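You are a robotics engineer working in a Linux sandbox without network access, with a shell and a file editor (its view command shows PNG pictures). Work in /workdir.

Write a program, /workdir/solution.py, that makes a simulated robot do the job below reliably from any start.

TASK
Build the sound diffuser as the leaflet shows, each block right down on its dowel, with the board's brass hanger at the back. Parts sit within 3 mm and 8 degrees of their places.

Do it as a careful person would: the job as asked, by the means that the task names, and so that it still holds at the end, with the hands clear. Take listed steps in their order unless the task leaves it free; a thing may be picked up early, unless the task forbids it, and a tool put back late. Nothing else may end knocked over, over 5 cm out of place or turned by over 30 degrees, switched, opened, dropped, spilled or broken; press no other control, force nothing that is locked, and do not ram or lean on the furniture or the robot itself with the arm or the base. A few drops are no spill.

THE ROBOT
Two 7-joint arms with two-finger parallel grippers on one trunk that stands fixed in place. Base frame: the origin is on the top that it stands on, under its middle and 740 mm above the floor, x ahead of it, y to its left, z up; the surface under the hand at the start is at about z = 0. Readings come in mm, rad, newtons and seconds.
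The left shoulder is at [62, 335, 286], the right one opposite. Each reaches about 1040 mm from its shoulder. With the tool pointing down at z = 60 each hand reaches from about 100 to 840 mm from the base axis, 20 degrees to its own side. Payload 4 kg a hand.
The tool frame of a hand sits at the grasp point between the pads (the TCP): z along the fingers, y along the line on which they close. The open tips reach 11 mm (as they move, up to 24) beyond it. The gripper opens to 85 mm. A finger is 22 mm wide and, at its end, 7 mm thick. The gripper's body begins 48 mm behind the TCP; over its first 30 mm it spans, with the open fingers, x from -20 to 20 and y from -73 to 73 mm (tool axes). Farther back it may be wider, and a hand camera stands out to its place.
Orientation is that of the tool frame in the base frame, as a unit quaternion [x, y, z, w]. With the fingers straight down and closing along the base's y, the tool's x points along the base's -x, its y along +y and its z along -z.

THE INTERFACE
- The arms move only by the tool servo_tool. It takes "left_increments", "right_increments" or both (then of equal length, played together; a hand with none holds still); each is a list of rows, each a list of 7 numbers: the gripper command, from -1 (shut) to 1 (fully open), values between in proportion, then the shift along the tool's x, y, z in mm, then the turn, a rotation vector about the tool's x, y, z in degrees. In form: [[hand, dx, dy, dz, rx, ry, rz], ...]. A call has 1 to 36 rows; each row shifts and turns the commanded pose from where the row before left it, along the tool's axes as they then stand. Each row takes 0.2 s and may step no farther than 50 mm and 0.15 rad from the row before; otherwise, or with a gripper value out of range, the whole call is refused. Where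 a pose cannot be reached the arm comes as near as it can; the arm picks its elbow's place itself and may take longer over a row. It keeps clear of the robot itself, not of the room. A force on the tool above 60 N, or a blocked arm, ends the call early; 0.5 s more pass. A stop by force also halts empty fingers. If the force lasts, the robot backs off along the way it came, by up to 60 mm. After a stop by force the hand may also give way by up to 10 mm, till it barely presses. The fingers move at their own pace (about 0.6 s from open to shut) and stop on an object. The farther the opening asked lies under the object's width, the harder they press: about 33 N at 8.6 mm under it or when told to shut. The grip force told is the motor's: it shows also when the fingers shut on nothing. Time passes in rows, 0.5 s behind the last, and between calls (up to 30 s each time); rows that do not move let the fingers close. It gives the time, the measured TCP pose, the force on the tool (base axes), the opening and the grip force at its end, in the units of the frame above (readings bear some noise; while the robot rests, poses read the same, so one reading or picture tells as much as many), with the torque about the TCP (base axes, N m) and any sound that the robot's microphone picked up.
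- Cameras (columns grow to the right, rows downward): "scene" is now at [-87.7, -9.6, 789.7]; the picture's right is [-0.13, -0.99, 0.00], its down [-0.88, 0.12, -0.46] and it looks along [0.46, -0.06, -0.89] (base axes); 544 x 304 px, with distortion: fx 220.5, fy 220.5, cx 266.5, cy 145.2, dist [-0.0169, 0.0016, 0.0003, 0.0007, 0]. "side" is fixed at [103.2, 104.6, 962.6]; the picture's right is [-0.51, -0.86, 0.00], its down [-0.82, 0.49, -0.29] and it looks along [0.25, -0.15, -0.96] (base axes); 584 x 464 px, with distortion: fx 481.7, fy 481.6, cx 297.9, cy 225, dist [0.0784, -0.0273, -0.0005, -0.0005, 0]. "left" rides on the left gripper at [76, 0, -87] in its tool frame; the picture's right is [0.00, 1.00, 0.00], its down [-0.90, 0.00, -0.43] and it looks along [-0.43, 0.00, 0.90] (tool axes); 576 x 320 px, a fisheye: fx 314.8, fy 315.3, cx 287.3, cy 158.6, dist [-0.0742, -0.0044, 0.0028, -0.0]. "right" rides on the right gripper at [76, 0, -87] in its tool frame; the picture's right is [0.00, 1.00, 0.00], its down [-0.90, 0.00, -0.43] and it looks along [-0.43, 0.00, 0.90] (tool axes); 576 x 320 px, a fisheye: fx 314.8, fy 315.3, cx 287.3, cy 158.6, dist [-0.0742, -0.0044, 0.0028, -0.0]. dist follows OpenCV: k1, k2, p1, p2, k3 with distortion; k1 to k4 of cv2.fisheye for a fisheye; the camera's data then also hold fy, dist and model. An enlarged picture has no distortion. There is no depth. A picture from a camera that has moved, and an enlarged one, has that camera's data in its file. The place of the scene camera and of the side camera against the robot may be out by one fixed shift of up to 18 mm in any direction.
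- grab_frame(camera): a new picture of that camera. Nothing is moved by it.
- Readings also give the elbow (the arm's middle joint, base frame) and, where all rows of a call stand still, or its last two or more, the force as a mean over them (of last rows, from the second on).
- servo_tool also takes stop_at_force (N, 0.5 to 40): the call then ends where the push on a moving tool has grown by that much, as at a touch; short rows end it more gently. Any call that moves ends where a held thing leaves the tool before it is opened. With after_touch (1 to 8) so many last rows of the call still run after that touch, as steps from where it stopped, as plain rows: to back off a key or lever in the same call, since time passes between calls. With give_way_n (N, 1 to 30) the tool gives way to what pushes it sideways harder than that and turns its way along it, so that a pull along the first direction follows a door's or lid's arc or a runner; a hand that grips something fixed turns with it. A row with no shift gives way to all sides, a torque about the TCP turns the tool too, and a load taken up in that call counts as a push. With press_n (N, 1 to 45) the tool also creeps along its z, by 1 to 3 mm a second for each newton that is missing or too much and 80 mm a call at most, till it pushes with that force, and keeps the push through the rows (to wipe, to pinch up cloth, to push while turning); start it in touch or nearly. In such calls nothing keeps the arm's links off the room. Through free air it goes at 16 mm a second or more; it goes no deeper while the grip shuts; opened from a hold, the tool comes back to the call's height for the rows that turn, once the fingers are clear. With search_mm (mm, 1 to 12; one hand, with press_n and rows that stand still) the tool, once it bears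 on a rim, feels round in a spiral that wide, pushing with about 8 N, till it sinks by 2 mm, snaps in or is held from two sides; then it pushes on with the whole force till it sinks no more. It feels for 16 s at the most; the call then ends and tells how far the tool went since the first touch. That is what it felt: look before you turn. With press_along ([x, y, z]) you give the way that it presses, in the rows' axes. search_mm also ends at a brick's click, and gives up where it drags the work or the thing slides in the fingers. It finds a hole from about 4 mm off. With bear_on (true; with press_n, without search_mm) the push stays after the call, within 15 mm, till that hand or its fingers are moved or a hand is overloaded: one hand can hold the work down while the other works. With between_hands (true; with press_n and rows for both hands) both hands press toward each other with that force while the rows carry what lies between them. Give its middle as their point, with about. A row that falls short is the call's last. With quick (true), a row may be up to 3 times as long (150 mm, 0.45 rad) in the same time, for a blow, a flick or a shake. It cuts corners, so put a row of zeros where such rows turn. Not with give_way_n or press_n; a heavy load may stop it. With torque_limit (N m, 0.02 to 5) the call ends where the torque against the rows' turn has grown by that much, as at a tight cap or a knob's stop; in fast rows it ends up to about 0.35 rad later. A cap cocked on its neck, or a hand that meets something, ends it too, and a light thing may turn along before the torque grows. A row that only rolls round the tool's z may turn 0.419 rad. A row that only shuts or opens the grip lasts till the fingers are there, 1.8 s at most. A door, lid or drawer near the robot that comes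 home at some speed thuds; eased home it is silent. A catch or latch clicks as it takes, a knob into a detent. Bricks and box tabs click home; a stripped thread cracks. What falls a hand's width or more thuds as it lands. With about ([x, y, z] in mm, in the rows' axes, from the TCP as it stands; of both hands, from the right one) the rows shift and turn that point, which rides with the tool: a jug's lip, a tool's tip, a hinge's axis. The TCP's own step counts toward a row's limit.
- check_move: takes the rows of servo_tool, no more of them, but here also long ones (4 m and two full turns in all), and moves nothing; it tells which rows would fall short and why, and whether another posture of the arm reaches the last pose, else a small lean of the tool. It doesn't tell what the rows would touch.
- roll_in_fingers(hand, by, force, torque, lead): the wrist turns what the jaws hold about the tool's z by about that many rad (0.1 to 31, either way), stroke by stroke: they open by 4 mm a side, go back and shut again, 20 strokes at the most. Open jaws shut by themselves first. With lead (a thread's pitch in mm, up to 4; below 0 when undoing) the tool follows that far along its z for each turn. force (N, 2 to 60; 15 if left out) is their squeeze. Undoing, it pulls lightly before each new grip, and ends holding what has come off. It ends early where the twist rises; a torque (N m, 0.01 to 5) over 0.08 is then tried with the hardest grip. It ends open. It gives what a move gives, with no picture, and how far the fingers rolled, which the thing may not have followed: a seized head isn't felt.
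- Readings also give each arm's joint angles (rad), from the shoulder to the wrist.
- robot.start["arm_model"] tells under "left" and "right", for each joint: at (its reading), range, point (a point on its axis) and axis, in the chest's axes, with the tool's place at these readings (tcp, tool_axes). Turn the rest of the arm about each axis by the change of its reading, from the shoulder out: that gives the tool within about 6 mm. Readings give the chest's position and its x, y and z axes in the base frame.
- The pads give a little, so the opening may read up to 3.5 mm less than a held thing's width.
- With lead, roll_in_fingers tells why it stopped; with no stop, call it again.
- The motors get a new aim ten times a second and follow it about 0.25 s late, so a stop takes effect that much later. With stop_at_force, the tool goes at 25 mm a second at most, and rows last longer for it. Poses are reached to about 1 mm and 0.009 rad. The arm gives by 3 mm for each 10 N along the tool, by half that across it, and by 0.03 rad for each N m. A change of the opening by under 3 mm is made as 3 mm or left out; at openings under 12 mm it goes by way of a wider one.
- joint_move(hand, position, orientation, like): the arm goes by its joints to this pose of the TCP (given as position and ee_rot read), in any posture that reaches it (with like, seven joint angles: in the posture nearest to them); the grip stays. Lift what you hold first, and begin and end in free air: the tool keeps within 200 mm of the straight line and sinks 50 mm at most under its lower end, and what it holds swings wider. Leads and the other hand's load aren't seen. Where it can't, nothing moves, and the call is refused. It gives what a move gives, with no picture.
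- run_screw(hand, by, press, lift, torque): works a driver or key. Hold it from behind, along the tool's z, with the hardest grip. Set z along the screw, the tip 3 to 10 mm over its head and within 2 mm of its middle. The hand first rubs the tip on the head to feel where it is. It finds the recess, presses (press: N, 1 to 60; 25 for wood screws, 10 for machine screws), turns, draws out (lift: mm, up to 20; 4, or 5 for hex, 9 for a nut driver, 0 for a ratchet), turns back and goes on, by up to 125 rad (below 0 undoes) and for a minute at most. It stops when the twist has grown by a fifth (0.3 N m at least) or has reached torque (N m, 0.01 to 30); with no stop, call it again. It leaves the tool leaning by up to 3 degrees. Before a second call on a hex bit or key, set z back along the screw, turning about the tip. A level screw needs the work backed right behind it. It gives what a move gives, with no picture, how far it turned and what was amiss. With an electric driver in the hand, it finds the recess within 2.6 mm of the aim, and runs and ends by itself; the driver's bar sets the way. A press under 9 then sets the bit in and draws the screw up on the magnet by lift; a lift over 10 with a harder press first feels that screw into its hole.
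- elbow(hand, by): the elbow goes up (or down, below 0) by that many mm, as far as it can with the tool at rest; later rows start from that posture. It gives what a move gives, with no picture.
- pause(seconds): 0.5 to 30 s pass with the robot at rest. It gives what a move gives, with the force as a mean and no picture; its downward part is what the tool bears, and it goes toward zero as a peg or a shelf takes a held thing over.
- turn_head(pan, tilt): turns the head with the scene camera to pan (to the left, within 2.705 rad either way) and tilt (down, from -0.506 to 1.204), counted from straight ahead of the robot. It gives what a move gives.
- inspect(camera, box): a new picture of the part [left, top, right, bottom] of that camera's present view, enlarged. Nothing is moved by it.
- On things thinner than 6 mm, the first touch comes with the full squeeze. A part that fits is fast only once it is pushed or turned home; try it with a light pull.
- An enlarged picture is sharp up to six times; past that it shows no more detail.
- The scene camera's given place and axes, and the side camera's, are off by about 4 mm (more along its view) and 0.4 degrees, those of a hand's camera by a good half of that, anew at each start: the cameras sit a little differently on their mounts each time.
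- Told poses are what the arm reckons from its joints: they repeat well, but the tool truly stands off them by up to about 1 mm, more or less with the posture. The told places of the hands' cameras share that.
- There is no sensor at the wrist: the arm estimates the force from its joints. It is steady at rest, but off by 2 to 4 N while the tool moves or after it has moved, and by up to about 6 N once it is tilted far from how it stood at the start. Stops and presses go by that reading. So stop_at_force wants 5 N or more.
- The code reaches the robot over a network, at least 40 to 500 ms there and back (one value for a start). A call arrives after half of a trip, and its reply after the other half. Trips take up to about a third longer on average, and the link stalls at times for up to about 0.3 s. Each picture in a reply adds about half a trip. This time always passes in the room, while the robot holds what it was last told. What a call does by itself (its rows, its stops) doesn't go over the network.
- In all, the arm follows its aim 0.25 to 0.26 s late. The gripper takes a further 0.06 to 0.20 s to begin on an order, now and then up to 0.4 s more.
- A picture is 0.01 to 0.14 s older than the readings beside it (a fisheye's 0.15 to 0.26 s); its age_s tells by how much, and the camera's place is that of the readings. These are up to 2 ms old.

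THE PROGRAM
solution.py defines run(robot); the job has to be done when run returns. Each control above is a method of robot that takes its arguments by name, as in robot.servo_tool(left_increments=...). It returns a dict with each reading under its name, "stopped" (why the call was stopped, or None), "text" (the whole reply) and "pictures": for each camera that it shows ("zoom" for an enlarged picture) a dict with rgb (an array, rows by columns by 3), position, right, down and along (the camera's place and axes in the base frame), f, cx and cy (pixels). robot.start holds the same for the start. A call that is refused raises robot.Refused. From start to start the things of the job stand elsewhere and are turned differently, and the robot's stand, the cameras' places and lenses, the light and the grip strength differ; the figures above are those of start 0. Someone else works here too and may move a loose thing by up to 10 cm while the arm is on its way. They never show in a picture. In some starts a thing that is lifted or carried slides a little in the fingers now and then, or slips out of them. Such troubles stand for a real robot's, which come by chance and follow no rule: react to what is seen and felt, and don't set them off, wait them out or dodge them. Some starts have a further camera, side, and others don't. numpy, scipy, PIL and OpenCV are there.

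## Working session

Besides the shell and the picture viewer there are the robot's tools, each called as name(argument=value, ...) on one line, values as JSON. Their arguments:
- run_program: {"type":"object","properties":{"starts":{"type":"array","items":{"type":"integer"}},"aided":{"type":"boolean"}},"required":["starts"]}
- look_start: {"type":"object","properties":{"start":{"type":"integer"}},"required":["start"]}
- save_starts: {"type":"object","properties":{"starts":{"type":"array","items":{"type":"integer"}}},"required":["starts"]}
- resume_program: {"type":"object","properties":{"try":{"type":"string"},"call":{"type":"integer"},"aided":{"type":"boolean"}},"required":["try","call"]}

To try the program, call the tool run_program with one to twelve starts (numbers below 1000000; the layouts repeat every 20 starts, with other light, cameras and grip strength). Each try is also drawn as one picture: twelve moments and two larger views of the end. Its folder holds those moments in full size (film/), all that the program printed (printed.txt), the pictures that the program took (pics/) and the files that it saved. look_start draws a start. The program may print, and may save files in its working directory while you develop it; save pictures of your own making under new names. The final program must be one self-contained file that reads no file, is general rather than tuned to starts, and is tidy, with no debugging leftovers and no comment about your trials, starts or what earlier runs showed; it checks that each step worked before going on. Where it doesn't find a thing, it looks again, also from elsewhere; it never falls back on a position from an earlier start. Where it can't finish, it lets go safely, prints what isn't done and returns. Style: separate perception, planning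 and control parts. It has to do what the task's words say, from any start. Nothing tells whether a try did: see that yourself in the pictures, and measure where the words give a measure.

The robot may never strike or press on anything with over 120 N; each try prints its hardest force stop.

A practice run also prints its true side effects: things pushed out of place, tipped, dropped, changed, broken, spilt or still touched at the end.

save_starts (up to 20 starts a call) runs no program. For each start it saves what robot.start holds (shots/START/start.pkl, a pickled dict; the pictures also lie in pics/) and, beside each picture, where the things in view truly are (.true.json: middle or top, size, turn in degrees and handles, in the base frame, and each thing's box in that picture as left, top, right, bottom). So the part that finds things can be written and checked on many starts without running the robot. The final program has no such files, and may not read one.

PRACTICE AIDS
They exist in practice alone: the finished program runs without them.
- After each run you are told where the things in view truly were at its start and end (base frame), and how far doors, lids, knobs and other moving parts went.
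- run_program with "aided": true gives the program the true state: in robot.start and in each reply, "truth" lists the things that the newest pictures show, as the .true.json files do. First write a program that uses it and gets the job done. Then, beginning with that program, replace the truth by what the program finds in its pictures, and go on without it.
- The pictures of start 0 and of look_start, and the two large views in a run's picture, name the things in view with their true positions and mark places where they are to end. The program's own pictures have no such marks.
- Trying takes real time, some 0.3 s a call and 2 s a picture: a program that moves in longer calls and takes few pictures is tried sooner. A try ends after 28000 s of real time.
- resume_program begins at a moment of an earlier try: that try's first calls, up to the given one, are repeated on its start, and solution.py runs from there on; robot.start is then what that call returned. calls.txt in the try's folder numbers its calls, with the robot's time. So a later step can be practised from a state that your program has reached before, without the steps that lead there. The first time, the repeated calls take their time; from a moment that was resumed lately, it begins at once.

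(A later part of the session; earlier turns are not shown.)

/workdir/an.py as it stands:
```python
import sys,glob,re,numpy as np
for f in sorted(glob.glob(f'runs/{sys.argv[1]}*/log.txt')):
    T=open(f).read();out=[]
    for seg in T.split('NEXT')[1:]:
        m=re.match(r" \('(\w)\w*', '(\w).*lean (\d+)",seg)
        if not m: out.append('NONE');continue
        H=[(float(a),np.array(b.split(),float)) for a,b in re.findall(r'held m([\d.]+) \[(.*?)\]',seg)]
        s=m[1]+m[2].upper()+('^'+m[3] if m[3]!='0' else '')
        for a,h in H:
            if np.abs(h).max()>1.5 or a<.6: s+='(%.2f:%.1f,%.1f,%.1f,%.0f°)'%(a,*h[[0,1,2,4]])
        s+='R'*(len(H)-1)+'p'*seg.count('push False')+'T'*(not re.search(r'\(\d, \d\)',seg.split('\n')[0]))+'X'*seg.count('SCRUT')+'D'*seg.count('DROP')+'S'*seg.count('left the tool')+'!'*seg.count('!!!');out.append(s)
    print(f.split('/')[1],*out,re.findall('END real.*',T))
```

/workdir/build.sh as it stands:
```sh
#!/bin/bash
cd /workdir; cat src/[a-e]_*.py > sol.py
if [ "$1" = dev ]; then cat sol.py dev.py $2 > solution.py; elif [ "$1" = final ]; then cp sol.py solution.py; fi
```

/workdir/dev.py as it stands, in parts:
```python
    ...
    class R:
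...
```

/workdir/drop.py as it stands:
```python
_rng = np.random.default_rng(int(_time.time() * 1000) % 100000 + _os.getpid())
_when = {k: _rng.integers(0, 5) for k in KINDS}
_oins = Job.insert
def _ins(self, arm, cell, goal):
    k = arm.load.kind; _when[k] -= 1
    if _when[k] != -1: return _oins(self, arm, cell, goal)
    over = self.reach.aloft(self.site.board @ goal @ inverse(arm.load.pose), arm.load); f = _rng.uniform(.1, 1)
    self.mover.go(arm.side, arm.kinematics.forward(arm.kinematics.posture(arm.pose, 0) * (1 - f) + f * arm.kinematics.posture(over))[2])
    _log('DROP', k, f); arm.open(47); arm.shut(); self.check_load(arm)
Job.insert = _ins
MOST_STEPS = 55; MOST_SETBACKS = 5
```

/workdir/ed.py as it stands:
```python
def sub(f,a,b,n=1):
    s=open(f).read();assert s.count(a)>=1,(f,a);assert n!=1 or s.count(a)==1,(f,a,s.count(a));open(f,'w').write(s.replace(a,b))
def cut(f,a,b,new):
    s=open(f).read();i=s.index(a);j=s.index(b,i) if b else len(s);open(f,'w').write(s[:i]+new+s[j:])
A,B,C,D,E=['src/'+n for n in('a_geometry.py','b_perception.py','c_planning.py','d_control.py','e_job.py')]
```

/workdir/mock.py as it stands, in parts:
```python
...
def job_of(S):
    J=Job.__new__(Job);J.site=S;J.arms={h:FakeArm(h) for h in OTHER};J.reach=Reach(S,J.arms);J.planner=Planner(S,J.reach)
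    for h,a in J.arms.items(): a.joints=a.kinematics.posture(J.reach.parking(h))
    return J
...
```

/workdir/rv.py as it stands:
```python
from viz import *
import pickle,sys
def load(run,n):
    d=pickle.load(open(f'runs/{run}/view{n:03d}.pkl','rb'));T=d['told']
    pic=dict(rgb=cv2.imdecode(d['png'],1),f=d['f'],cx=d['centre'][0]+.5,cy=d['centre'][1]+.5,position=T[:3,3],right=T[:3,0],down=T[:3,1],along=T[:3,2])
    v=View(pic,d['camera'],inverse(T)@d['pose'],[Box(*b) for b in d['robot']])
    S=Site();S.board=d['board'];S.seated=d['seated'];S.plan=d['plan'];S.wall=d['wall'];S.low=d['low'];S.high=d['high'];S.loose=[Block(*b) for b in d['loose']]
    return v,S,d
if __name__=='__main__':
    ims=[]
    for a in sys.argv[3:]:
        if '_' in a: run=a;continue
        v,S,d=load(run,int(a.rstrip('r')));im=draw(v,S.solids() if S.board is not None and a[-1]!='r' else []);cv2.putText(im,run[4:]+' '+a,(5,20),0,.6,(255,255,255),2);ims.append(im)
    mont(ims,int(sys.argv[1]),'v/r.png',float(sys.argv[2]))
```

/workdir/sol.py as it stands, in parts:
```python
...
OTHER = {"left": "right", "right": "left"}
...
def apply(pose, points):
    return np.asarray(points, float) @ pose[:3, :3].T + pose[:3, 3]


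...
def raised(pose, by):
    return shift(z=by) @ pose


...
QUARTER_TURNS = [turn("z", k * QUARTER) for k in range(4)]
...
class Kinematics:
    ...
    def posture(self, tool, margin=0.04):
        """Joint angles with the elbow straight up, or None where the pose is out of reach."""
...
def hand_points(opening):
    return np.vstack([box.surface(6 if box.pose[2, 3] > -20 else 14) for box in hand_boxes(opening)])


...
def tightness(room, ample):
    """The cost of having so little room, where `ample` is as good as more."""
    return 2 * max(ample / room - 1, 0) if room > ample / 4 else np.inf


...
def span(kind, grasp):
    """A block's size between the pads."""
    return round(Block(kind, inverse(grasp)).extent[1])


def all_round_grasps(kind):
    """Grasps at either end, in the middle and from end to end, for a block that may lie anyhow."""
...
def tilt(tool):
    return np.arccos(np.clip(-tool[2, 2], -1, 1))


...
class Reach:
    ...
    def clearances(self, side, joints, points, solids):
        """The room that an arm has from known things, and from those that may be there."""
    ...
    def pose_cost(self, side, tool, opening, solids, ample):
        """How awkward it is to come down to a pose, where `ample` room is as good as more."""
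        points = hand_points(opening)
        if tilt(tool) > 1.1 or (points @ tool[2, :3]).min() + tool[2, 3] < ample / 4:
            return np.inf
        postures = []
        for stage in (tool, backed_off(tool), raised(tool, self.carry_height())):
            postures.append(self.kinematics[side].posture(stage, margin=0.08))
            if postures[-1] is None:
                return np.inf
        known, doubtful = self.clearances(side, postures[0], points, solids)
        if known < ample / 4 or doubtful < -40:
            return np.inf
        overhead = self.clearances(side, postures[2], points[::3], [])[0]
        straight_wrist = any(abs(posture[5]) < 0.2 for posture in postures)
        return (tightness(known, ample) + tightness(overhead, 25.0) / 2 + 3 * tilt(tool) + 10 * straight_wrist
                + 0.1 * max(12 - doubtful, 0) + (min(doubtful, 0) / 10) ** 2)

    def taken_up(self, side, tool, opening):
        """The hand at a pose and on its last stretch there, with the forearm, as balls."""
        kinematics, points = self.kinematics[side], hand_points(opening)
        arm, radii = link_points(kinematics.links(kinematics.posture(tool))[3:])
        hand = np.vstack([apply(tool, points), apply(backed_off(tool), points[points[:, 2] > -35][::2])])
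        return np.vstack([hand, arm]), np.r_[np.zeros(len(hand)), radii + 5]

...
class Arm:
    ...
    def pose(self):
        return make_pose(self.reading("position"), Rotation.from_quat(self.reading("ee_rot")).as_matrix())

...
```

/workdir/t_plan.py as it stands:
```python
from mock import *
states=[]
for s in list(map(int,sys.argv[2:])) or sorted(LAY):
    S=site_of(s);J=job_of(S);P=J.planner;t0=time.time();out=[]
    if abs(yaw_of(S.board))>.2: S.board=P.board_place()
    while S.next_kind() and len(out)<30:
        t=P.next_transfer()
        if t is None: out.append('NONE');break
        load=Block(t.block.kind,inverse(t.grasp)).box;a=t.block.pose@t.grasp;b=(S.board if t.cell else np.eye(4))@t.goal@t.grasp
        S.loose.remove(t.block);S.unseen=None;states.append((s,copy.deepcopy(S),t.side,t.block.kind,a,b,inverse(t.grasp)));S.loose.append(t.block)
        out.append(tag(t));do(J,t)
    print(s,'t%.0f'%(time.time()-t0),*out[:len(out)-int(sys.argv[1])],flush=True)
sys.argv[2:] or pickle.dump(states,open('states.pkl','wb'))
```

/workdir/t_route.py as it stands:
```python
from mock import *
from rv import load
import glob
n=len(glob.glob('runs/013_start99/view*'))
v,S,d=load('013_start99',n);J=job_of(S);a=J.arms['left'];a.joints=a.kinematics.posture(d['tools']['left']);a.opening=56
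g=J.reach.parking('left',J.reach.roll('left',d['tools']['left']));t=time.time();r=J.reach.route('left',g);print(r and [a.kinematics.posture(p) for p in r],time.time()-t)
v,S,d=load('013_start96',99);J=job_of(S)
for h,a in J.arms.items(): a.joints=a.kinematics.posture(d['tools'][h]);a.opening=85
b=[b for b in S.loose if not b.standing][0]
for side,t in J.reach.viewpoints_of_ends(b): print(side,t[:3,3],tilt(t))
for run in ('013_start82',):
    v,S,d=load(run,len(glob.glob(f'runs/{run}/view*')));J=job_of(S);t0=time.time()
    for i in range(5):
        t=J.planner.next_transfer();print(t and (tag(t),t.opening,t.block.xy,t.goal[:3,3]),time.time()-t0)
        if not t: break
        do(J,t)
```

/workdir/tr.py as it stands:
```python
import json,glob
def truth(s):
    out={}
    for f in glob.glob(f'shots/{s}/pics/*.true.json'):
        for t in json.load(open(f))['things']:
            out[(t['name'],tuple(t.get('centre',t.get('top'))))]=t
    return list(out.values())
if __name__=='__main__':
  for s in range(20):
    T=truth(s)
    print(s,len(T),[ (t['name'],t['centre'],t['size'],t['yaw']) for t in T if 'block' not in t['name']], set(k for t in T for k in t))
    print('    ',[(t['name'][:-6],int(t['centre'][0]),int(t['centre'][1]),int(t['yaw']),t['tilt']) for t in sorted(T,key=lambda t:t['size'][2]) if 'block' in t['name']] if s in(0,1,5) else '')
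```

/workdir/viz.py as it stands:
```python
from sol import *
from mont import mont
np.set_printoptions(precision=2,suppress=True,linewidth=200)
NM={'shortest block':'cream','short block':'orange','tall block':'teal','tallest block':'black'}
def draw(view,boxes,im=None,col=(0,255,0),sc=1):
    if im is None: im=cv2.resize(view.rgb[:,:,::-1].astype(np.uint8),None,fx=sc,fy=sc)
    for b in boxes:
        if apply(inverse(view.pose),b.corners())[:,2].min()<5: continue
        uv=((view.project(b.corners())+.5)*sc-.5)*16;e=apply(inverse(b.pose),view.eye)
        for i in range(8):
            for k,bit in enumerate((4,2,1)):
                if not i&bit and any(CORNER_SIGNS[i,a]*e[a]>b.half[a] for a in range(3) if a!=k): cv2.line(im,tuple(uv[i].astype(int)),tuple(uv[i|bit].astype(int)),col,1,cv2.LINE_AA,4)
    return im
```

```bash
cd /workdir && python - <<'E'
from ed import *
cut(C,'''        overhead = self.clearances(side, postures[2]''','    def taken_up(','''        overhead = self.clearances(side, postures[2], points[::3], [])[0]
        straight_wrist = any(abs(posture[5]) < 0.2 for posture in postures)
        return (tightness(known, ample) + tightness(overhead, ample) + 0.1 * max(25 - overhead, 0)
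                + 0.1 * max(12 - doubtful, 0) + (min(doubtful, 0) / 10) ** 2 + 3 * tilt(tool) + 10 * straight_wrist)

''')
E
./build.sh; python t_route.py; timeout 500 python t_plan.py 10
```

```text
[array([ 0.4 ,  0.05,  0.  ,  1.83,  1.08, -0.96,  0.49]), array([-0.25,  0.02,  0.  ,  1.48,  0.  ,  1.64,  1.63])] 0.5918333530426025
left [ 305.35 -107.73  180.  ] 0.12579632679489647
('oR20^15Y', 73, array([ 234.5, -628.3]), array([ 160., -480.,   19.])) 0.8527703285217285
('oR6^45T', 56, array([ 160., -480.]), array([ 232. , -552. ,   27.5])) 1.2839007377624512
('oR2', 56, array([ 232., -552.]), array([ 60. , -80. ,  45.5])) 1.301621437072754
('tR0', 56, array([ 220., -120.]), array([20., 80., 58.])) 1.449786901473999
('tR1', 56, array([371.19, -43.38]), array([-20.,  40.,  58.])) 1.5447230339050293
0 t5 cL3 cL2^10 cL4^10 cR5^20 oR9^15T cR2^10 oR0 oR1 oR1 oR1^10 oR1^10
1 t5 cR3 cR0 cR2^10 cR3^20 cR4^30 oR0 oR0 oR2^10 oR1 oR5
2 t6 cL4 cL3 cR6^20 cR10^20 oR14^30T cR9^40 oR0 oR1 oR1 oR3^20 oR5
3 t5 cL3 cL2^10 cL2 cL3^20 cR5^20 oR0 oR0 oR1 oR1 oR1^10
4 t7 cR7^10 cR2^10 cR4^30 cL9^30 oR13^60T cR4^20 oR0 oR4^30 oR4 oR1 oR6
7 t6 cR3 cR1 cR4^30 cR5^40 cR8^20 oR0 oR1 oR2^10 oR2^10 oR2
8 t11 cR3 cR1 cL4^10 oL9T cL2^10 tR19T oR12^15T cR5^30 oR1 oR1^10 oR2 oR2^20 oR4^30
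9 t5 cR3 cR1 cR4^30 cR4^30 cR8^30 oR1 oR1 oR1^10 oR6^10 oR0
10 t5 cR3 cR4^30 cR4 cR4^30 cR5^40 oR1 oR0 oR1 oL3 oL7
11 t4 cR3 cR2^10 cL3 cL6^10 cL4^20 oL0 oR3 oR3 oR5^10 oR1^10
13 t4 cL3 cL1 cR5^10 cL8^20 cL3 oL0 oL1 oL1^10 oL2^10 oR3
14 t5 cL3 cL1 cL2^10 cL4^30 cR6^30 oR0 oR0 oR1 oR1 oL4^10
15 t6 cR3 cR3^20 cL4 cL4^20 cR8^30 oR0 oR1 oR2^10 oR6^20 oR7^20
16 t6 cL3 cL2 cL3^20 cL5^30 tL7^15T cL1 oL0 oL0 oL0 oL4^10 oR4^10
17 t5 cR3 cR2^20 cR5^20 cR3^30 tR12T cR5^40 oR1 oR2 oR2 oL3 oL2
18 t4 cL3 cL1 cL1^10 cR3 cR4^30 oR0 oR0 oR1 oR1 oR8^20
19 t8 cR3 cR2^10 cR2^20 tR11T cR5^30 oR13^15T cR6^40 oR0 oL3 oL6^10 oR7 oR8^20
```

```bash
cd /workdir && ./build.sh dev drop.py
```

```text
(no output)
```

run_program(starts=[100,103,106,107,109,111,112,113,114,115,117,118], aided=true)

```text
start 100: the program ran to its end; ended at 1018 s after 433 calls; force stops 0; side effects: none; picture: runs/014_start100/film.png
truly, at the start (base frame, mm): dowel board middle [321.0, -21.0, 16.0], turned -91.0 degrees; short block middle [293.0, 210.0, 28.0], turned 94.0 degrees; tallest block middle [485.0, 211.0, 53.0], turned 135.0 degrees; shortest block middle [144.0, 202.0, 15.0], turned 96.0 degrees; tall block middle [387.0, 253.0, 40.0], turned 89.0 degrees; short block middle [311.0, 137.0, 28.0], turned 87.0 degrees; tall block middle [372.0, 182.0, 40.0], turned 77.0 degrees; shortest block middle [253.0, 141.0, 15.0], turned 98.0 degrees; tallest block middle [496.0, 73.0, 53.0], turned 94.0 degrees; short block middle [315.0, -201.0, 28.0], turned 72.0 degrees; tallest block middle [490.0, -82.0, 53.0], turned 106.0 degrees; shortest block middle [153.0, -157.0, 15.0], turned 72.0 degrees; tall block middle [423.0, -197.0, 40.0], turned 74.0 degrees; short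 block middle [305.0, -265.0, 28.0], turned 91.0 degrees; tallest block middle [455.0, -278.0, 53.0], turned 124.0 degrees; shortest block middle [214.0, -232.0, 15.0], turned 100.0 degrees
truly, at the end (base frame, mm): dowel board middle [321.0, -21.0, 16.0], turned -91.0 degrees; short block middle [369.0, 58.0, 46.0], turned -91.0 degrees; tallest block middle [249.0, 59.0, 71.0], turned 89.0 degrees; shortest block middle [289.0, 59.0, 33.0], turned 180.0 degrees; tall block middle [289.0, 20.0, 58.0], turned 90.0 degrees; short block middle [289.0, -20.0, 46.0], turned -1.0 degrees; tall block middle [249.0, -20.0, 58.0], turned -1.0 degrees; shortest block middle [329.0, 19.0, 33.0], turned -91.0 degrees; tallest block middle [369.0, 18.0, 71.0], turned 89.0 degrees; short block middle [368.0, -101.0, 46.0], turned 89.0 degrees; tallest block middle [288.0, -60.0, 71.0], turned 89.0 degrees; shortest block middle [248.0, -60.0, 33.0], turned 89.0 degrees; tall block middle [368.0, -62.0, 58.0], turned 89.0 degrees; short block middle [250.0, 19.0, 46.0], turned 89.0 degrees; tallest block middle [329.0, -21.0, 71.0], turned 180.0 degrees; shortest block middle [288.0, -101.0, 33.0], turned 89.0 degrees
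The diffuser is built.

start 103: the program ran to its end; ended at 1682 s after 683 calls; force stops 0; side effects: none; picture: runs/014_start103/film.png
truly, at the start (base frame, mm): dowel board middle [392.0, -28.0, 16.0], turned -92.0 degrees; short block middle [310.0, 235.0, 28.0], turned 107.0 degrees; tallest block middle [454.0, 215.0, 53.0], turned 82.0 degrees; shortest block middle [192.0, 198.0, 15.0], turned 101.0 degrees; tall block middle [393.0, 205.0, 40.0], turned 111.0 degrees; short block middle [234.0, 25.0, 28.0], turned 60.0 degrees; tall block middle [398.0, 136.0, 40.0], turned 101.0 degrees; shortest block middle [323.0, 146.0, 15.0], turned 96.0 degrees; tallest block middle [469.0, 139.0, 53.0], turned 92.0 degrees; short block middle [242.0, -136.0, 28.0], turned 86.0 degrees; tallest block middle [470.0, -187.0, 53.0], turned 100.0 degrees; shortest block middle [185.0, -209.0, 15.0], turned 84.0 degrees; tall block middle [402.0, -209.0, 40.0], turned 63.0 degrees; short block middle [333.0, -252.0, 28.0], turned 105.0 degrees; tallest block middle [492.0, -251.0, 53.0], turned 87.0 degrees; shortest block middle [242.0, -232.0, 15.0], turned 89.0 degrees
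truly, at the end (base frame, mm): dowel board middle [392.0, -28.0, 16.0], turned -92.0 degrees; short block middle [443.0, 51.0, 46.0], turned 176.0 degrees; tallest block middle [397.0, -108.0, 71.0], turned -1.0 degrees; shortest block middle [362.0, 53.0, 33.0], turned -91.0 degrees; tall block middle [317.0, -105.0, 58.0], turned -2.0 degrees; short block middle [322.0, 14.0, 46.0], turned 178.0 degrees; tall block middle [402.0, 51.0, 58.0], turned 178.0 degrees; shortest block middle [401.0, 12.0, 33.0], turned 89.0 degrees; tallest block middle [358.0, -67.0, 71.0], turned 89.0 degrees; short block middle [360.0, -27.0, 46.0], turned 88.0 degrees; tallest block middle [441.0, 10.0, 71.0], turned 89.0 degrees; shortest block middle [440.0, -29.0, 33.0], turned 88.0 degrees; tall block middle [439.0, -69.0, 58.0], turned 89.0 degrees; short block middle [399.0, -69.0, 46.0], turned 88.0 degrees; tallest block middle [400.0, -28.0, 71.0], turned 88.0 degrees; shortest block middle [357.0, -107.0, 33.0], turned 89.0 degrees
The diffuser is built.

start 106: the program ran to its end; ended at 1452 s after 594 calls; force stops 0; side effects: none; picture: runs/014_start106/film.png
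truly, at the start (base frame, mm): dowel board middle [375.0, -141.0, 16.0], turned -93.0 degrees; short block middle [290.0, 128.0, 28.0], turned 82.0 degrees; tallest block middle [452.0, 105.0, 53.0], turned 111.0 degrees; shortest block middle [158.0, -3.0, 15.0], turned 110.0 degrees; tall block middle [380.0, 94.0, 40.0], turned 82.0 degrees; short block middle [210.0, -94.0, 28.0], turned 94.0 degrees; tall block middle [377.0, 29.0, 40.0], turned 88.0 degrees; shortest block middle [297.0, 45.0, 15.0], turned 76.0 degrees; tallest block middle [448.0, 35.0, 53.0], turned 103.0 degrees; short block middle [295.0, -301.0, 28.0], turned 83.0 degrees; tallest block middle [481.0, -303.0, 53.0], turned 84.0 degrees; shortest block middle [144.0, -244.0, 15.0], turned 83.0 degrees; tall block middle [371.0, -296.0, 40.0], turned 90.0 degrees; short block middle [334.0, -372.0, 28.0], turned 81.0 degrees; tallest block middle [495.0, -398.0, 53.0], turned 82.0 degrees; shortest block middle [174.0, -303.0, 15.0], turned 101.0 degrees
truly, at the end (base frame, mm): dowel board middle [375.0, -141.0, 16.0], turned -93.0 degrees; short block middle [343.0, -138.0, 46.0], turned 87.0 degrees; tallest block middle [308.0, -56.0, 71.0], turned -3.0 degrees; shortest block middle [385.0, -101.0, 33.0], turned 87.0 degrees; tall block middle [303.0, -136.0, 58.0], turned -3.0 degrees; short block middle [305.0, -96.0, 46.0], turned 87.0 degrees; tall block middle [387.0, -61.0, 58.0], turned 87.0 degrees; shortest block middle [347.0, -59.0, 33.0], turned 87.0 degrees; tallest block middle [425.0, -104.0, 71.0], turned 87.0 degrees; short block middle [381.0, -181.0, 46.0], turned -93.0 degrees; tallest block middle [382.0, -141.0, 71.0], turned 87.0 degrees; shortest block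 middle [338.0, -218.0, 33.0], turned 87.0 degrees; tall block middle [298.0, -216.0, 58.0], turned 86.0 degrees; short block middle [418.0, -223.0, 46.0], turned 86.0 degrees; tallest block middle [378.0, -221.0, 71.0], turned 87.0 degrees; shortest block middle [422.0, -143.0, 33.0], turned -3.0 degrees
The diffuser is built.

start 107: the program ran to its end; ended at 1280 s after 501 calls; force stops 0; side effects: none; picture: runs/014_start107/film.png
truly, at the start (base frame, mm): dowel board middle [374.0, -78.0, 16.0], turned -85.0 degrees; short block middle [301.0, 150.0, 28.0], turned 117.0 degrees; tallest block middle [485.0, 165.0, 53.0], turned 67.0 degrees; shortest block middle [147.0, 87.0, 15.0], turned 78.0 degrees; tall block middle [389.0, 172.0, 40.0], turned 143.0 degrees; short block middle [199.0, -31.0, 28.0], turned 65.0 degrees; tall block middle [392.0, 90.0, 40.0], turned 87.0 degrees; shortest block middle [248.0, 85.0, 15.0], turned 88.0 degrees; tallest block middle [478.0, 93.0, 53.0], turned 65.0 degrees; short block middle [339.0, -241.0, 28.0], turned 102.0 degrees; tallest block middle [470.0, -248.0, 53.0], turned 81.0 degrees; shortest block middle [246.0, -242.0, 15.0], turned 112.0 degrees; tall block middle [399.0, -258.0, 40.0], turned 102.0 degrees; short block middle [293.0, -317.0, 28.0], turned 87.0 degrees; tallest block middle [475.0, -329.0, 53.0], turned 90.0 degrees; shortest block middle [154.0, -313.0, 15.0], turned 124.0 degrees
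truly, at the end (base frame, mm): dowel board middle [374.0, -78.0, 16.0], turned -85.0 degrees; short block middle [415.0, 6.0, 46.0], turned 94.0 degrees; tallest block middle [296.0, -4.0, 71.0], turned -85.0 degrees; shortest block middle [336.0, -1.0, 33.0], turned 94.0 degrees; tall block middle [302.0, -84.0, 58.0], turned 94.0 degrees; short block middle [342.0, -80.0, 46.0], turned 94.0 degrees; tall block middle [375.0, 3.0, 58.0], turned 95.0 degrees; shortest block middle [379.0, -38.0, 33.0], turned 94.0 degrees; tallest block middle [419.0, -34.0, 71.0], turned 94.0 degrees; short block middle [299.0, -44.0, 46.0], turned -175.0 degrees; tallest block middle [388.0, -157.0, 71.0], turned 95.0 degrees; shortest block middle [422.0, -74.0, 33.0], turned -85.0 degrees; tall block middle [425.0, -114.0, 58.0], turned -175.0 degrees; short block middle [386.0, -117.0, 46.0], turned 95.0 degrees; tallest block middle [382.0, -77.0, 71.0], turned 95.0 degrees; shortest block middle [305.0, -123.0, 33.0], turned -176.0 degrees
The diffuser is built.

start 109: the program ran to its end; ended at 1165 s after 472 calls; force stops 0; side effects: none; picture: runs/014_start109/film.png
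truly, at the start (base frame, mm): dowel board middle [373.0, -80.0, 16.0], turned -90.0 degrees; short block middle [302.0, 154.0, 28.0], turned 81.0 degrees; tallest block middle [439.0, 155.0, 53.0], turned 119.0 degrees; shortest block middle [151.0, 61.0, 15.0], turned 101.0 degrees; tall block middle [373.0, 162.0, 40.0], turned 87.0 degrees; short block middle [306.0, 96.0, 28.0], turned 88.0 degrees; tall block middle [365.0, 83.0, 40.0], turned 86.0 degrees; shortest block middle [230.0, 88.0, 15.0], turned 111.0 degrees; tallest block middle [447.0, 77.0, 53.0], turned 76.0 degrees; short block middle [303.0, -249.0, 28.0], turned 40.0 degrees; tallest block middle [439.0, -252.0, 53.0], turned 75.0 degrees; shortest block middle [166.0, -227.0, 15.0], turned 84.0 degrees; tall block middle [378.0, -249.0, 40.0], turned 87.0 degrees; short block middle [294.0, -332.0, 28.0], turned 71.0 degrees; tallest block middle [479.0, -330.0, 53.0], turned 96.0 degrees; shortest block middle [184.0, -332.0, 15.0], turned 88.0 degrees
truly, at the end (base frame, mm): dowel board middle [372.0, -80.0, 16.0], turned -90.0 degrees; short block middle [420.0, 0.0, 46.0], turned 93.0 degrees; tallest block middle [300.0, -1.0, 71.0], turned -90.0 degrees; shortest block middle [419.0, -80.0, 33.0], turned 0.0 degrees; tall block middle [379.0, 0.0, 58.0], turned 86.0 degrees; short block middle [419.0, -160.0, 46.0], turned 90.0 degrees; tall block middle [340.0, -40.0, 58.0], turned 91.0 degrees; shortest block middle [380.0, -40.0, 33.0], turned 90.0 degrees; tallest block middle [419.0, -40.0, 71.0], turned 90.0 degrees; short block middle [300.0, -40.0, 46.0], turned 180.0 degrees; tallest block middle [379.0, -160.0, 71.0], turned 90.0 degrees; shortest block middle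 [340.0, 0.0, 33.0], turned -180.0 degrees; tall block middle [300.0, -161.0, 58.0], turned 91.0 degrees; short block middle [380.0, -120.0, 46.0], turned 90.0 degrees; tallest block middle [340.0, -120.0, 71.0], turned 91.0 degrees; shortest block middle [300.0, -120.0, 33.0], turned -89.0 degrees
The diffuser is built.

start 111: the program ran to its end; ended at 1522 s after 625 calls; force stops 0; side effects: none; picture: runs/014_start111/film.png
truly, at the start (base frame, mm): dowel board middle [347.0, -136.0, 16.0], turned -88.0 degrees; short block middle [299.0, 123.0, 28.0], turned 76.0 degrees; tallest block middle [438.0, 146.0, 53.0], turned 98.0 degrees; shortest block middle [234.0, 94.0, 15.0], turned 97.0 degrees; tall block middle [367.0, 124.0, 40.0], turned 112.0 degrees; short block middle [302.0, 33.0, 28.0], turned 91.0 degrees; tall block middle [364.0, 29.0, 40.0], turned 96.0 degrees; shortest block middle [112.0, -66.0, 15.0], turned 61.0 degrees; tallest block middle [452.0, 74.0, 53.0], turned 69.0 degrees; short block middle [304.0, -304.0, 28.0], turned 103.0 degrees; tallest block middle [481.0, -295.0, 53.0], turned 114.0 degrees; shortest block middle [196.0, -261.0, 15.0], turned 89.0 degrees; tall block middle [372.0, -308.0, 40.0], turned 88.0 degrees; short block middle [310.0, -369.0, 28.0], turned 87.0 degrees; tallest block middle [443.0, -380.0, 53.0], turned 92.0 degrees; shortest block middle [199.0, -341.0, 15.0], turned 119.0 degrees
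truly, at the end (base frame, mm): dowel board middle [347.0, -136.0, 16.0], turned -88.0 degrees; short block middle [315.0, -137.0, 46.0], turned -88.0 degrees; tallest block middle [272.0, -58.0, 71.0], turned 2.0 degrees; shortest block middle [318.0, -217.0, 33.0], turned 2.0 degrees; tall block middle [278.0, -218.0, 58.0], turned 92.0 degrees; short block middle [274.0, -99.0, 46.0], turned 92.0 degrees; tall block middle [352.0, -55.0, 58.0], turned 92.0 degrees; shortest block middle [353.0, -95.0, 33.0], turned 92.0 degrees; tallest block middle [355.0, -136.0, 71.0], turned 92.0 degrees; short block middle [357.0, -175.0, 46.0], turned 92.0 degrees; tallest block middle [393.0, -94.0, 71.0], turned -178.0 degrees; shortest block middle [277.0, -178.0, 33.0], turned 92.0 degrees; tall block middle [397.0, -174.0, 58.0], turned 92.0 degrees; short block middle [397.0, -214.0, 46.0], turned -178.0 degrees; tallest block middle [358.0, -215.0, 71.0], turned 92.0 degrees; shortest block middle [395.0, -133.0, 33.0], turned -178.0 degrees
The diffuser is built.

start 112: the program ran to its end; ended at 1079 s after 471 calls; force stops 0; side effects: none; picture: runs/014_start112/film.png
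truly, at the start (base frame, mm): dowel board middle [384.0, -30.0, 16.0], turned -2.0 degrees; short block middle [288.0, 206.0, 28.0], turned 90.0 degrees; tallest block middle [470.0, 213.0, 53.0], turned 58.0 degrees; shortest block middle [158.0, 166.0, 15.0], turned 96.0 degrees; tall block middle [368.0, 192.0, 40.0], turned 91.0 degrees; short block middle [197.0, 20.0, 28.0], turned -140.0 degrees; tall block middle [379.0, 125.0, 40.0], turned 88.0 degrees; shortest block middle [105.0, 6.0, 15.0], turned 116.0 degrees; tallest block middle [438.0, 140.0, 53.0], turned 92.0 degrees; short block middle [306.0, -195.0, 28.0], turned 83.0 degrees; tallest block middle [477.0, -184.0, 53.0], turned 87.0 degrees; shortest block middle [160.0, -122.0, 15.0], turned 64.0 degrees; tall block middle [378.0, -210.0, 40.0], turned 121.0 degrees; short block middle [319.0, -286.0, 28.0], turned 90.0 degrees; tallest block middle [449.0, -246.0, 53.0], turned 115.0 degrees; shortest block middle [207.0, -191.0, 15.0], turned 100.0 degrees
truly, at the end (base frame, mm): dowel board middle [389.0, -32.0, 16.0], turned -90.0 degrees; short block middle [356.0, -32.0, 46.0], turned 89.0 degrees; tallest block middle [396.0, -32.0, 71.0], turned 0.0 degrees; shortest block middle [356.0, 48.0, 33.0], turned 89.0 degrees; tall block middle [317.0, -32.0, 58.0], turned 90.0 degrees; short block middle [317.0, 8.0, 46.0], turned 179.0 degrees; tall block middle [397.0, 49.0, 58.0], turned -90.0 degrees; shortest block middle [316.0, -71.0, 33.0], turned 90.0 degrees; tallest block middle [436.0, 8.0, 71.0], turned 90.0 degrees; short block middle [397.0, -72.0, 46.0], turned 90.0 degrees; tallest block middle [317.0, 48.0, 71.0], turned 90.0 degrees; shortest block middle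 [396.0, 9.0, 33.0], turned -90.0 degrees; tall block middle [356.0, 9.0, 58.0], turned -180.0 degrees; short block middle [437.0, -112.0, 46.0], turned 180.0 degrees; tallest block middle [396.0, -112.0, 71.0], turned -180.0 degrees; shortest block middle [437.0, -32.0, 33.0], turned 90.0 degrees
The diffuser is built.

start 113: the program ran to its end; ended at 903 s after 403 calls; force stops 0; side effects: none; picture: runs/014_start113/film.png
truly, at the start (base frame, mm): dowel board middle [373.0, -37.0, 16.0], turned -93.0 degrees; short block middle [308.0, 248.0, 28.0], turned 94.0 degrees; tallest block middle [478.0, 214.0, 53.0], turned 83.0 degrees; shortest block middle [305.0, 135.0, 15.0], turned 5.0 degrees; tall block middle [396.0, 211.0, 40.0], turned 106.0 degrees; short block middle [179.0, 20.0, 28.0], turned 61.0 degrees; tall block middle [372.0, 119.0, 40.0], turned 92.0 degrees; shortest block middle [247.0, 173.0, 15.0], turned 94.0 degrees; tallest block middle [444.0, 143.0, 53.0], turned -61.0 degrees; short block middle [307.0, -212.0, 28.0], turned 87.0 degrees; tallest block middle [479.0, -198.0, 53.0], turned 110.0 degrees; shortest block middle [206.0, -195.0, 15.0], turned 86.0 degrees; tall block middle [378.0, -201.0, 40.0], turned 112.0 degrees; short block middle [300.0, -285.0, 28.0], turned 84.0 degrees; tallest block middle [493.0, -273.0, 53.0], turned 104.0 degrees; shortest block middle [235.0, -282.0, 15.0], turned 105.0 degrees
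truly, at the end (base frame, mm): dowel board middle [373.0, -37.0, 16.0], turned -93.0 degrees; short block middle [303.0, 7.0, 46.0], turned 87.0 degrees; tallest block middle [306.0, 47.0, 71.0], turned 87.0 degrees; shortest block middle [345.0, 45.0, 33.0], turned -93.0 degrees; tall block middle [386.0, 42.0, 58.0], turned 87.0 degrees; short block middle [425.0, 40.0, 46.0], turned -4.0 degrees; tall block middle [343.0, 5.0, 58.0], turned 87.0 degrees; shortest block middle [383.0, 2.0, 33.0], turned 87.0 degrees; tallest block middle [423.0, 0.0, 71.0], turned -93.0 degrees; short block middle [378.0, -77.0, 46.0], turned 87.0 degrees; tallest block middle [338.0, -75.0, 71.0], turned 176.0 degrees; shortest block middle [299.0, -72.0, 33.0], turned 86.0 degrees; tall block middle [301.0, -33.0, 58.0], turned 177.0 degrees; short block middle [340.0, -34.0, 46.0], turned 86.0 degrees; tallest block middle [380.0, -37.0, 71.0], turned 176.0 degrees; shortest block middle [420.0, -40.0, 33.0], turned 176.0 degrees
The diffuser is built.

start 114: the program ran to its end; ended at 1814 s after 684 calls; force stops 0; side effects: none; picture: runs/014_start114/film.png
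truly, at the start (base frame, mm): dowel board middle [329.0, -19.0, 16.0], turned -90.0 degrees; short block middle [317.0, 241.0, 28.0], turned 105.0 degrees; tallest block middle [470.0, 219.0, 53.0], turned 102.0 degrees; shortest block middle [207.0, 229.0, 15.0], turned 79.0 degrees; tall block middle [405.0, 208.0, 40.0], turned 82.0 degrees; short block middle [302.0, 145.0, 28.0], turned 81.0 degrees; tall block middle [365.0, 143.0, 40.0], turned 93.0 degrees; shortest block middle [210.0, 167.0, 15.0], turned 97.0 degrees; tallest block middle [480.0, 108.0, 53.0], turned 125.0 degrees; short block middle [301.0, -205.0, 28.0], turned 99.0 degrees; tallest block middle [486.0, -86.0, 53.0], turned 111.0 degrees; shortest block middle [142.0, -81.0, 15.0], turned 94.0 degrees; tall block middle [365.0, -190.0, 40.0], turned 102.0 degrees; short block middle [171.0, -198.0, 28.0], turned 63.0 degrees; tallest block middle [445.0, -174.0, 53.0], turned 88.0 degrees; shortest block middle [242.0, -272.0, 15.0], turned 59.0 degrees
truly, at the end (base frame, mm): dowel board middle [329.0, -19.0, 16.0], turned -90.0 degrees; short block middle [297.0, -18.0, 46.0], turned 90.0 degrees; tallest block middle [377.0, 21.0, 71.0], turned 89.0 degrees; shortest block middle [376.0, -19.0, 33.0], turned 0.0 degrees; tall block middle [337.0, 62.0, 58.0], turned 89.0 degrees; short block middle [257.0, 22.0, 46.0], turned 90.0 degrees; tall block middle [297.0, 22.0, 58.0], turned 90.0 degrees; shortest block middle [297.0, 61.0, 33.0], turned 90.0 degrees; tallest block middle [257.0, 62.0, 71.0], turned 179.0 degrees; short block middle [376.0, -99.0, 46.0], turned -1.0 degrees; tallest block middle [336.0, -19.0, 71.0], turned 90.0 degrees; shortest block middle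 [257.0, -58.0, 33.0], turned 90.0 degrees; tall block middle [256.0, -98.0, 58.0], turned 89.0 degrees; short block middle [336.0, -59.0, 46.0], turned 90.0 degrees; tallest block middle [296.0, -59.0, 71.0], turned 179.0 degrees; shortest block middle [296.0, -98.0, 33.0], turned 89.0 degrees
The diffuser is built.

start 115: the program ran to its end; ended at 316 s after 125 calls; force stops 0; side effects: none; picture: runs/014_start115/film.png
truly, at the start (base frame, mm): dowel board middle [319.0, -33.0, 16.0], turned -93.0 degrees; short block middle [301.0, 220.0, 28.0], turned 106.0 degrees; tallest block middle [462.0, 220.0, 53.0], turned 58.0 degrees; shortest block middle [203.0, 225.0, 15.0], turned 76.0 degrees; tall block middle [367.0, 229.0, 40.0], turned 79.0 degrees; short block middle [362.0, 151.0, 28.0], turned 92.0 degrees; tall block middle [420.0, 144.0, 40.0], turned 105.0 degrees; shortest block middle [162.0, 85.0, 15.0], turned 64.0 degrees; tallest block middle [486.0, 93.0, 53.0], turned 100.0 degrees; short block middle [307.0, -201.0, 28.0], turned 88.0 degrees; tallest block middle [492.0, -150.0, 53.0], turned 108.0 degrees; shortest block middle [244.0, -193.0, 15.0], turned 108.0 degrees; tall block middle [388.0, -200.0, 40.0], turned 98.0 degrees; short block middle [309.0, -263.0, 28.0], turned 76.0 degrees; tallest block middle [482.0, -248.0, 53.0], turned 121.0 degrees; shortest block middle [186.0, -266.0, 15.0], turned 61.0 degrees
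truly, at the end (base frame, mm): dowel board middle [319.0, -33.0, 16.0], turned -93.0 degrees; short block middle [301.0, 220.0, 28.0], turned 106.0 degrees; tallest block middle [462.0, 220.0, 53.0], turned 58.0 degrees; shortest block middle [176.0, 306.0, 15.0], turned -40.0 degrees; tall block middle [367.0, 229.0, 40.0], turned 79.0 degrees; short block middle [362.0, 151.0, 28.0], turned 92.0 degrees; tall block middle [420.0, 144.0, 40.0], turned 105.0 degrees; shortest block middle [291.0, 48.0, 33.0], turned 87.0 degrees; tallest block middle [486.0, 93.0, 53.0], turned 100.0 degrees; short block middle [307.0, -201.0, 28.0], turned 88.0 degrees; tallest block middle [492.0, -150.0, 53.0], turned 108.0 degrees; shortest block middle [245.0, -69.0, 33.0], turned 86.0 degrees; tall block middle [388.0, -200.0, 40.0], turned 98.0 degrees; short block middle [309.0, -263.0, 28.0], turned 76.0 degrees; tallest block middle [482.0, -248.0, 53.0], turned 121.0 degrees; shortest block middle [367.0, -35.0, 33.0], turned 87.0 degrees
The diffuser is not finished: no cream block is in reach.

start 117: the program ran to its end; ended at 508 s after 223 calls; force stops 0; side effects: none; picture: runs/014_start117/film.png
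truly, at the start (base frame, mm): dowel board middle [297.0, -29.0, 16.0], turned -88.0 degrees; short block middle [239.0, 233.0, 28.0], turned 85.0 degrees; tallest block middle [390.0, 210.0, 53.0], turned 91.0 degrees; shortest block middle [100.0, 153.0, 15.0], turned 82.0 degrees; tall block middle [328.0, 235.0, 40.0], turned 80.0 degrees; short block middle [257.0, 165.0, 28.0], turned 91.0 degrees; tall block middle [326.0, 159.0, 40.0], turned 93.0 degrees; shortest block middle [181.0, 165.0, 15.0], turned 126.0 degrees; tallest block middle [407.0, 139.0, 53.0], turned 70.0 degrees; short block middle [258.0, -206.0, 28.0], turned 95.0 degrees; tallest block middle [445.0, -202.0, 53.0], turned 95.0 degrees; shortest block middle [145.0, -176.0, 15.0], turned 77.0 degrees; tall block middle [319.0, -198.0, 40.0], turned 99.0 degrees; short block middle [238.0, -279.0, 28.0], turned 94.0 degrees; tallest block middle [421.0, -274.0, 53.0], turned 111.0 degrees; shortest block middle [75.0, -178.0, 15.0], turned 71.0 degrees
truly, at the end (base frame, mm): dowel board middle [297.0, -29.0, 16.0], turned -88.0 degrees; short block middle [223.0, 9.0, 46.0], turned 92.0 degrees; tallest block middle [390.0, 210.0, 53.0], turned 91.0 degrees; shortest block middle [303.0, 12.0, 33.0], turned 92.0 degrees; tall block middle [328.0, 235.0, 40.0], turned 80.0 degrees; short block middle [341.0, 53.0, 46.0], turned 93.0 degrees; tall block middle [326.0, 159.0, 40.0], turned 93.0 degrees; shortest block middle [262.0, 50.0, 33.0], turned -178.0 degrees; tallest block middle [407.0, 139.0, 53.0], turned 70.0 degrees; short block middle [307.0, -69.0, 46.0], turned 91.0 degrees; tallest block middle [445.0, -202.0, 53.0], turned 95.0 degrees; shortest block middle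 [269.0, -110.0, 33.0], turned 95.0 degrees; tall block middle [319.0, -198.0, 40.0], turned 99.0 degrees; short block middle [102.0, -224.0, 19.0], turned 35.0 degrees; tallest block middle [421.0, -274.0, 53.0], turned 111.0 degrees; shortest block middle [345.0, -26.0, 33.0], turned 93.0 degrees
The diffuser is not finished: no orange block is in reach.

start 118: the program ran to its end; ended at 1440 s after 536 calls; force stops 0; side effects: none; picture: runs/014_start118/film.png
truly, at the start (base frame, mm): dowel board middle [400.0, -31.0, 16.0], turned -91.0 degrees; short block middle [301.0, 232.0, 28.0], turned 110.0 degrees; tallest block middle [436.0, 222.0, 53.0], turned 72.0 degrees; shortest block middle [162.0, 162.0, 15.0], turned 87.0 degrees; tall block middle [372.0, 230.0, 40.0], turned -115.0 degrees; short block middle [313.0, 163.0, 28.0], turned 85.0 degrees; tall block middle [370.0, 128.0, 40.0], turned 92.0 degrees; shortest block middle [190.0, 76.0, 15.0], turned 59.0 degrees; tallest block middle [436.0, 124.0, 53.0], turned 102.0 degrees; short block middle [242.0, -128.0, 28.0], turned 92.0 degrees; tallest block middle [466.0, -195.0, 53.0], turned 95.0 degrees; shortest block middle [140.0, -169.0, 15.0], turned 88.0 degrees; tall block middle [390.0, -189.0, 40.0], turned -170.0 degrees; short block middle [303.0, -241.0, 28.0], turned 70.0 degrees; tallest block middle [507.0, -291.0, 53.0], turned 96.0 degrees; shortest block middle [237.0, -241.0, 15.0], turned 105.0 degrees
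truly, at the end (base frame, mm): dowel board middle [400.0, -31.0, 16.0], turned -91.0 degrees; short block middle [328.0, 10.0, 46.0], turned 90.0 degrees; tallest block middle [329.0, 51.0, 71.0], turned -1.0 degrees; shortest block middle [326.0, -69.0, 33.0], turned 178.0 degrees; tall block middle [327.0, -29.0, 58.0], turned 89.0 degrees; short block middle [367.0, -30.0, 46.0], turned 89.0 degrees; tall block middle [409.0, 49.0, 58.0], turned 89.0 degrees; shortest block middle [408.0, 9.0, 33.0], turned 89.0 degrees; tallest block middle [447.0, 9.0, 71.0], turned 89.0 degrees; short block middle [407.0, -71.0, 46.0], turned 89.0 degrees; tallest block middle [407.0, -31.0, 71.0], turned 88.0 degrees; shortest block middle [369.0, 49.0, 33.0], turned 180.0 degrees; tall block middle [446.0, -72.0, 58.0], turned 178.0 degrees; short block middle [448.0, 48.0, 46.0], turned -1.0 degrees; tallest block middle [366.0, -70.0, 71.0], turned 88.0 degrees; shortest block middle [447.0, -31.0, 33.0], turned 179.0 degrees
The diffuser is built.
```

```bash
cd /workdir && python an.py 014 | sed 's/([^)]*°)//g'; grep -hE '!!!|UNSEAT|CRASH' runs/014_start*/log.txt | cut -c1-80 | sed 's/[-0-9.]\+/N/g' | sort | uniq -c | sort -rn | head -30
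```

```text
014_start100 cL cL^10 cL^10XD! cL^30 cL^10 oL^15T cR^10 oR oR^10X! oR^10 oR^10XD! oL^45T oL oL oL^10 tL tL tRXD! tR tR tR bR bR bR bR bLXD! bL^30T bLX ['END real 1471 cpu 78']
014_start103 cL cL^10 cL cL^20XXD! cL^45T cLXSS! cR^30T cR^20 cRXS! cR oR oRXD! oR^45T oR oR oR^10 oR tR tR tR tRXD! tL^2T tR^30TX tR^30T tRRp tRXSS! tR bRXD! bLT bL^30TX bL^30TXS! bLT bL^30TX bL^30TXSS! bLT bL^30TX bL^30T bL bL bLXSS! bR bR bRX ['END real 2269 cpu 186']
014_start106 cR cR^10 cR^30 cR^40XD! cR^20 cR^30 oR oR oR oLXD! oR^15T oR^45TX oL^30TXS! oL^30T oL tRT oR tR^15TXSS! tR^15T tR^30TX tL^30T! tLXD! tRRp tR tR tR tR bR bRRp bR bRXD! bRTXSS! bR^15T bR^30TX bL^30T! bR bRX ['END real 2005 cpu 121']
014_start107 cL cL^10 cLXD! cR^40 cR^20 oRT cR^45T cRTX cL^15T cL^30TX cL^30T cL^10 oLXD! oL oL oL oL^10 oR^10 tR tR tR tRXD! tR^30T! tRRp tR bR bR bR bR bRXD! bLT bR^30TX bR^30T bRX ['END real 1771 cpu 112']
014_start109 cR cR cR^30 cR^30XD! cR^27T cRXX! cR^30 cR^10 oRXD! oRT oR^30TX oL^30T! oL oL^10 oL^10 oL oL^20 tL tR tR tR^10 tRXD! tL bL bLXD! bL^30T bL bR bR bRX ['END real 1780 cpu 100']
014_start111 cLXD! cL^45T cL! cL^45TXS! cL^45T! cLTX cR^15T cR^45TX cL^45T cL cR^10XSS! cL^20 cL^20 cL tRT cR^10 oR oRXD! oLTXSS! oLT oL^45TX oL^45T oLXSS! oR^10 oR^10Rp oR oR^20 tR tR tR tRXS! tR tRXD! tR bR bR bR bR bRXD! bRX ['END real 2068 cpu 152']
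014_start112 cR cR^10XXD! cL^30T cL cL^10 cL^10 cR^20 oR oRXD! oR oR oR oR tR tR tR tRRp tRXD! tR^28T tR^30TX tR^30T tL bL bL bL bRXD! bR bRRRppppppX ['END real 1665 cpu 92']
014_start113 cL cL cR cL^20XD! cL^24 cL oLXD! oL^45T oL oL^10 oL oL^10 oR tR tRXD! tR^30T! tR tR tR tR bRXD! bR bR bR bL bRX ['END real 1345 cpu 80']
014_start114 cL cLXD! cR^8T cR^45TX cL^45T! cL cL^10 cL^30 cR^30RRRRRppppppX! cL^1 cL^45T! cL oL oL oLXD! oR oL^10 bLT oLT oL^30T! oLTX oLT oL^30TX oR^45T! oR oL tLRp tL tR tR tRXD! tR^15T tR^30TX tR^30T tR bR bR bRXD! bRT bR^30TX bR^30T bR bL bRX ['END real 2355 cpu 150']
014_start115 cL^10 cL cL^30XXD! cR^30 cR^30 NONE NONE NONE NONE NONE NONE ['END real 489 cpu 33']
014_start117 cR! cL^10XD! cL^1 cL^30 cL^20 cR^20 tRT cR^40 oR oR oR oL oLXD! NONE NONE NONE NONE NONE ['END real 789 cpu 53']
014_start118 cL cL cL^10XD! cL^10 cL^20 cR^30 oR oR oR oR oR^10XD! oR^10XSS! oLT oL^45TX oL^45T oL tLRp tR tR tR tR^10XD! tR^19T tR^30TX tR^30TXSS! tLT tL^30TX tL^30T tL bL bL bLXD! bRRp bR bRRpX ['END real 1889 cpu 123']
     48 !!! Setback a block slipped out of the fingers
     10 !!! Setback joint_move was refused: it found no way there; nothing moved
      6 !!! Setback no cream block is in reach
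      5 !!! Setback no orange block is in reach
      4 !!! Setback the right arm did not arrive (stopped (right hand): the held thing l
      3 !!! Setback the left arm did not arrive (stopped in row N (left hand): the held 
      2 !!! Setback the right arm did not arrive (stopped in row N (right hand): the hel
      2 !!! Setback the left arm did not arrive (stopped (left hand): the held thing lef
      2 !!! Setback the fingers did not close on the part
      1 !!! Setback the board is not where it was
      1 !!! Setback the blocks do not stand where they did
      1 !!! Setback a block has its hole at the other end
      1     UNSEAT (N, N)
```

```bash
cd /workdir && cat > t1.py <<'E'
from mock import *
from rv import load
import glob
for run,xy in (('014_start115',(176,306)),('014_start117',(102,-224))):
  v,S,d=load(run,len(glob.glob(f'runs/{run}/view*')));J=job_of(S);R=J.reach
  b=min(S.loose,key=lambda b:np.linalg.norm(b.xy-xy));print(run,S.high,b.pose[:3,3],b.pose[:3,2],b.pose[:3,0])
  for side in OTHER:
   for g in all_round_grasps(b.kind):
    for q in QUARTER_TURNS:
        t=b.pose@q@g
        if tilt(t)<1.1 and apply(t,hand_points(47))[:,2].min()>1:
            P=[R.kinematics[side].posture(s,.08) for s in (t,raised(t,121))]
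            if P[0] is not None:
                c=R.clearances(side,P[0],hand_points(47),[])
                if c[0]>-25: print(side,round(tilt(t),2),t[:3,2],t[:3,0],span(b.kind,g),np.round(c),P[1] is not None and np.round(R.clearances(side,P[1],hand_points(47),[])))
E
python t1.py; grep -A22 'DROP cream' runs/014_start115/log.txt | head -3;  grep -A22 'DROP orange' runs/014_start117/log.txt | head -3
```

```text
014_start115 [516.77 252.13] [174.79 306.18  15.  ] [ 0. -0.  1.] [ 0.65  0.76 -0.  ]
left 0.79 [-0.46 -0.54 -0.71] [ 0.46  0.54 -0.71] 38 [  7. -61.] [25.  3.]
left 0.79 [-0.54  0.46 -0.71] [ 0.54 -0.46 -0.71] 38 [  7. -60.] [25.  3.]
left 0.52 [-0.38  0.33 -0.87] [ 0.66 -0.56 -0.5 ] 38 [  9. -62.] [25.  5.]
right 0.79 [-0.54  0.46 -0.71] [ 0.54 -0.46 -0.71] 38 [  7. -60.] [ 10. -10.]
right 0.52 [-0.38  0.33 -0.87] [ 0.66 -0.56 -0.5 ] 38 [  6. -62.] [  7. -13.]
right 0.26 [-0.17 -0.2  -0.97] [ 0.63  0.73 -0.26] 38 [-23. -60.] False
right 0.26 [-0.2   0.17 -0.97] [ 0.73 -0.63 -0.26] 38 [ -5. -62.] [-24. -44.]
right 0.52 [-0.38  0.33 -0.87] [-0.66  0.56  0.5 ] 38 [ -3. -62.] [-22. -42.]
right 0.79 [-0.54  0.46 -0.71] [-0.54  0.46  0.71] 38 [  7. -60.] [ 10. -10.]
right 1.05 [-0.66  0.56 -0.5 ] [-0.38  0.33  0.87] 38 [  7. -54.] [13. -7.]
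014_start117 [466.77 257.57] [ 102.64 -223.66   19.  ] [-0.74 -0.67 -0.  ] [-0. -0. -1.]
left 0.52 [ 0.34 -0.37 -0.87] [-0.58  0.64 -0.5 ] 55 [-22. -40.] [-22. -40.]
left 0.52 [-0.37 -0.34 -0.87] [-0.64 -0.58  0.5 ] 38 [  6. -14.] [-12. -32.]
left 0.79 [-0.52 -0.48 -0.71] [-0.52 -0.48  0.71] 38 [13. -1.] [19. -1.]
left 1.05 [-0.64 -0.58 -0.5 ] [-0.37 -0.34  0.87] 38 [11.  1.] [21.  1.]
left 0.52 [ 0.34 -0.37 -0.87] [ 0.58 -0.64  0.5 ] 55 [-22. -38.] [-23. -43.]
left 0.79 [-0.52 -0.48 -0.71] [ 0.52  0.48 -0.71] 38 [13. -1.] [19. -1.]
left 0.52 [-0.37 -0.34 -0.87] [ 0.64  0.58 -0.5 ] 38 [15. -2.] [18. -2.]
left 0.26 [-0.19 -0.17 -0.97] [ 0.72  0.65 -0.26] 38 [  6. -14.] [-12. -32.]
right 0.79 [-0.52 -0.48 -0.71] [ 0.52  0.48 -0.71] 38 [13. 30.] [25. 30.]
right 0.52 [-0.37 -0.34 -0.87] [ 0.64  0.58 -0.5 ] 38 [15. 30.] [25. 30.]
DROP cream 0.6487483796714616
  #58 151s servo l [260.5  72.9 151.9] F [-0.6  1.3 -0.3] w 47.2 
  #59 152s servo l [260.5  72.9 151.8] F [-0.6  1.2 -0.4] w 0.0 
DROP orange 0.7421324945676163
  #192 448s servo l [ 274.6 -100.6  185.3] F [ 1.8  0.6 -1.6] w 46.8 
  #193 449s servo l [ 274.6 -100.6  185.3] F [ 1.8  0.5 -1.7] w 0.0 
```

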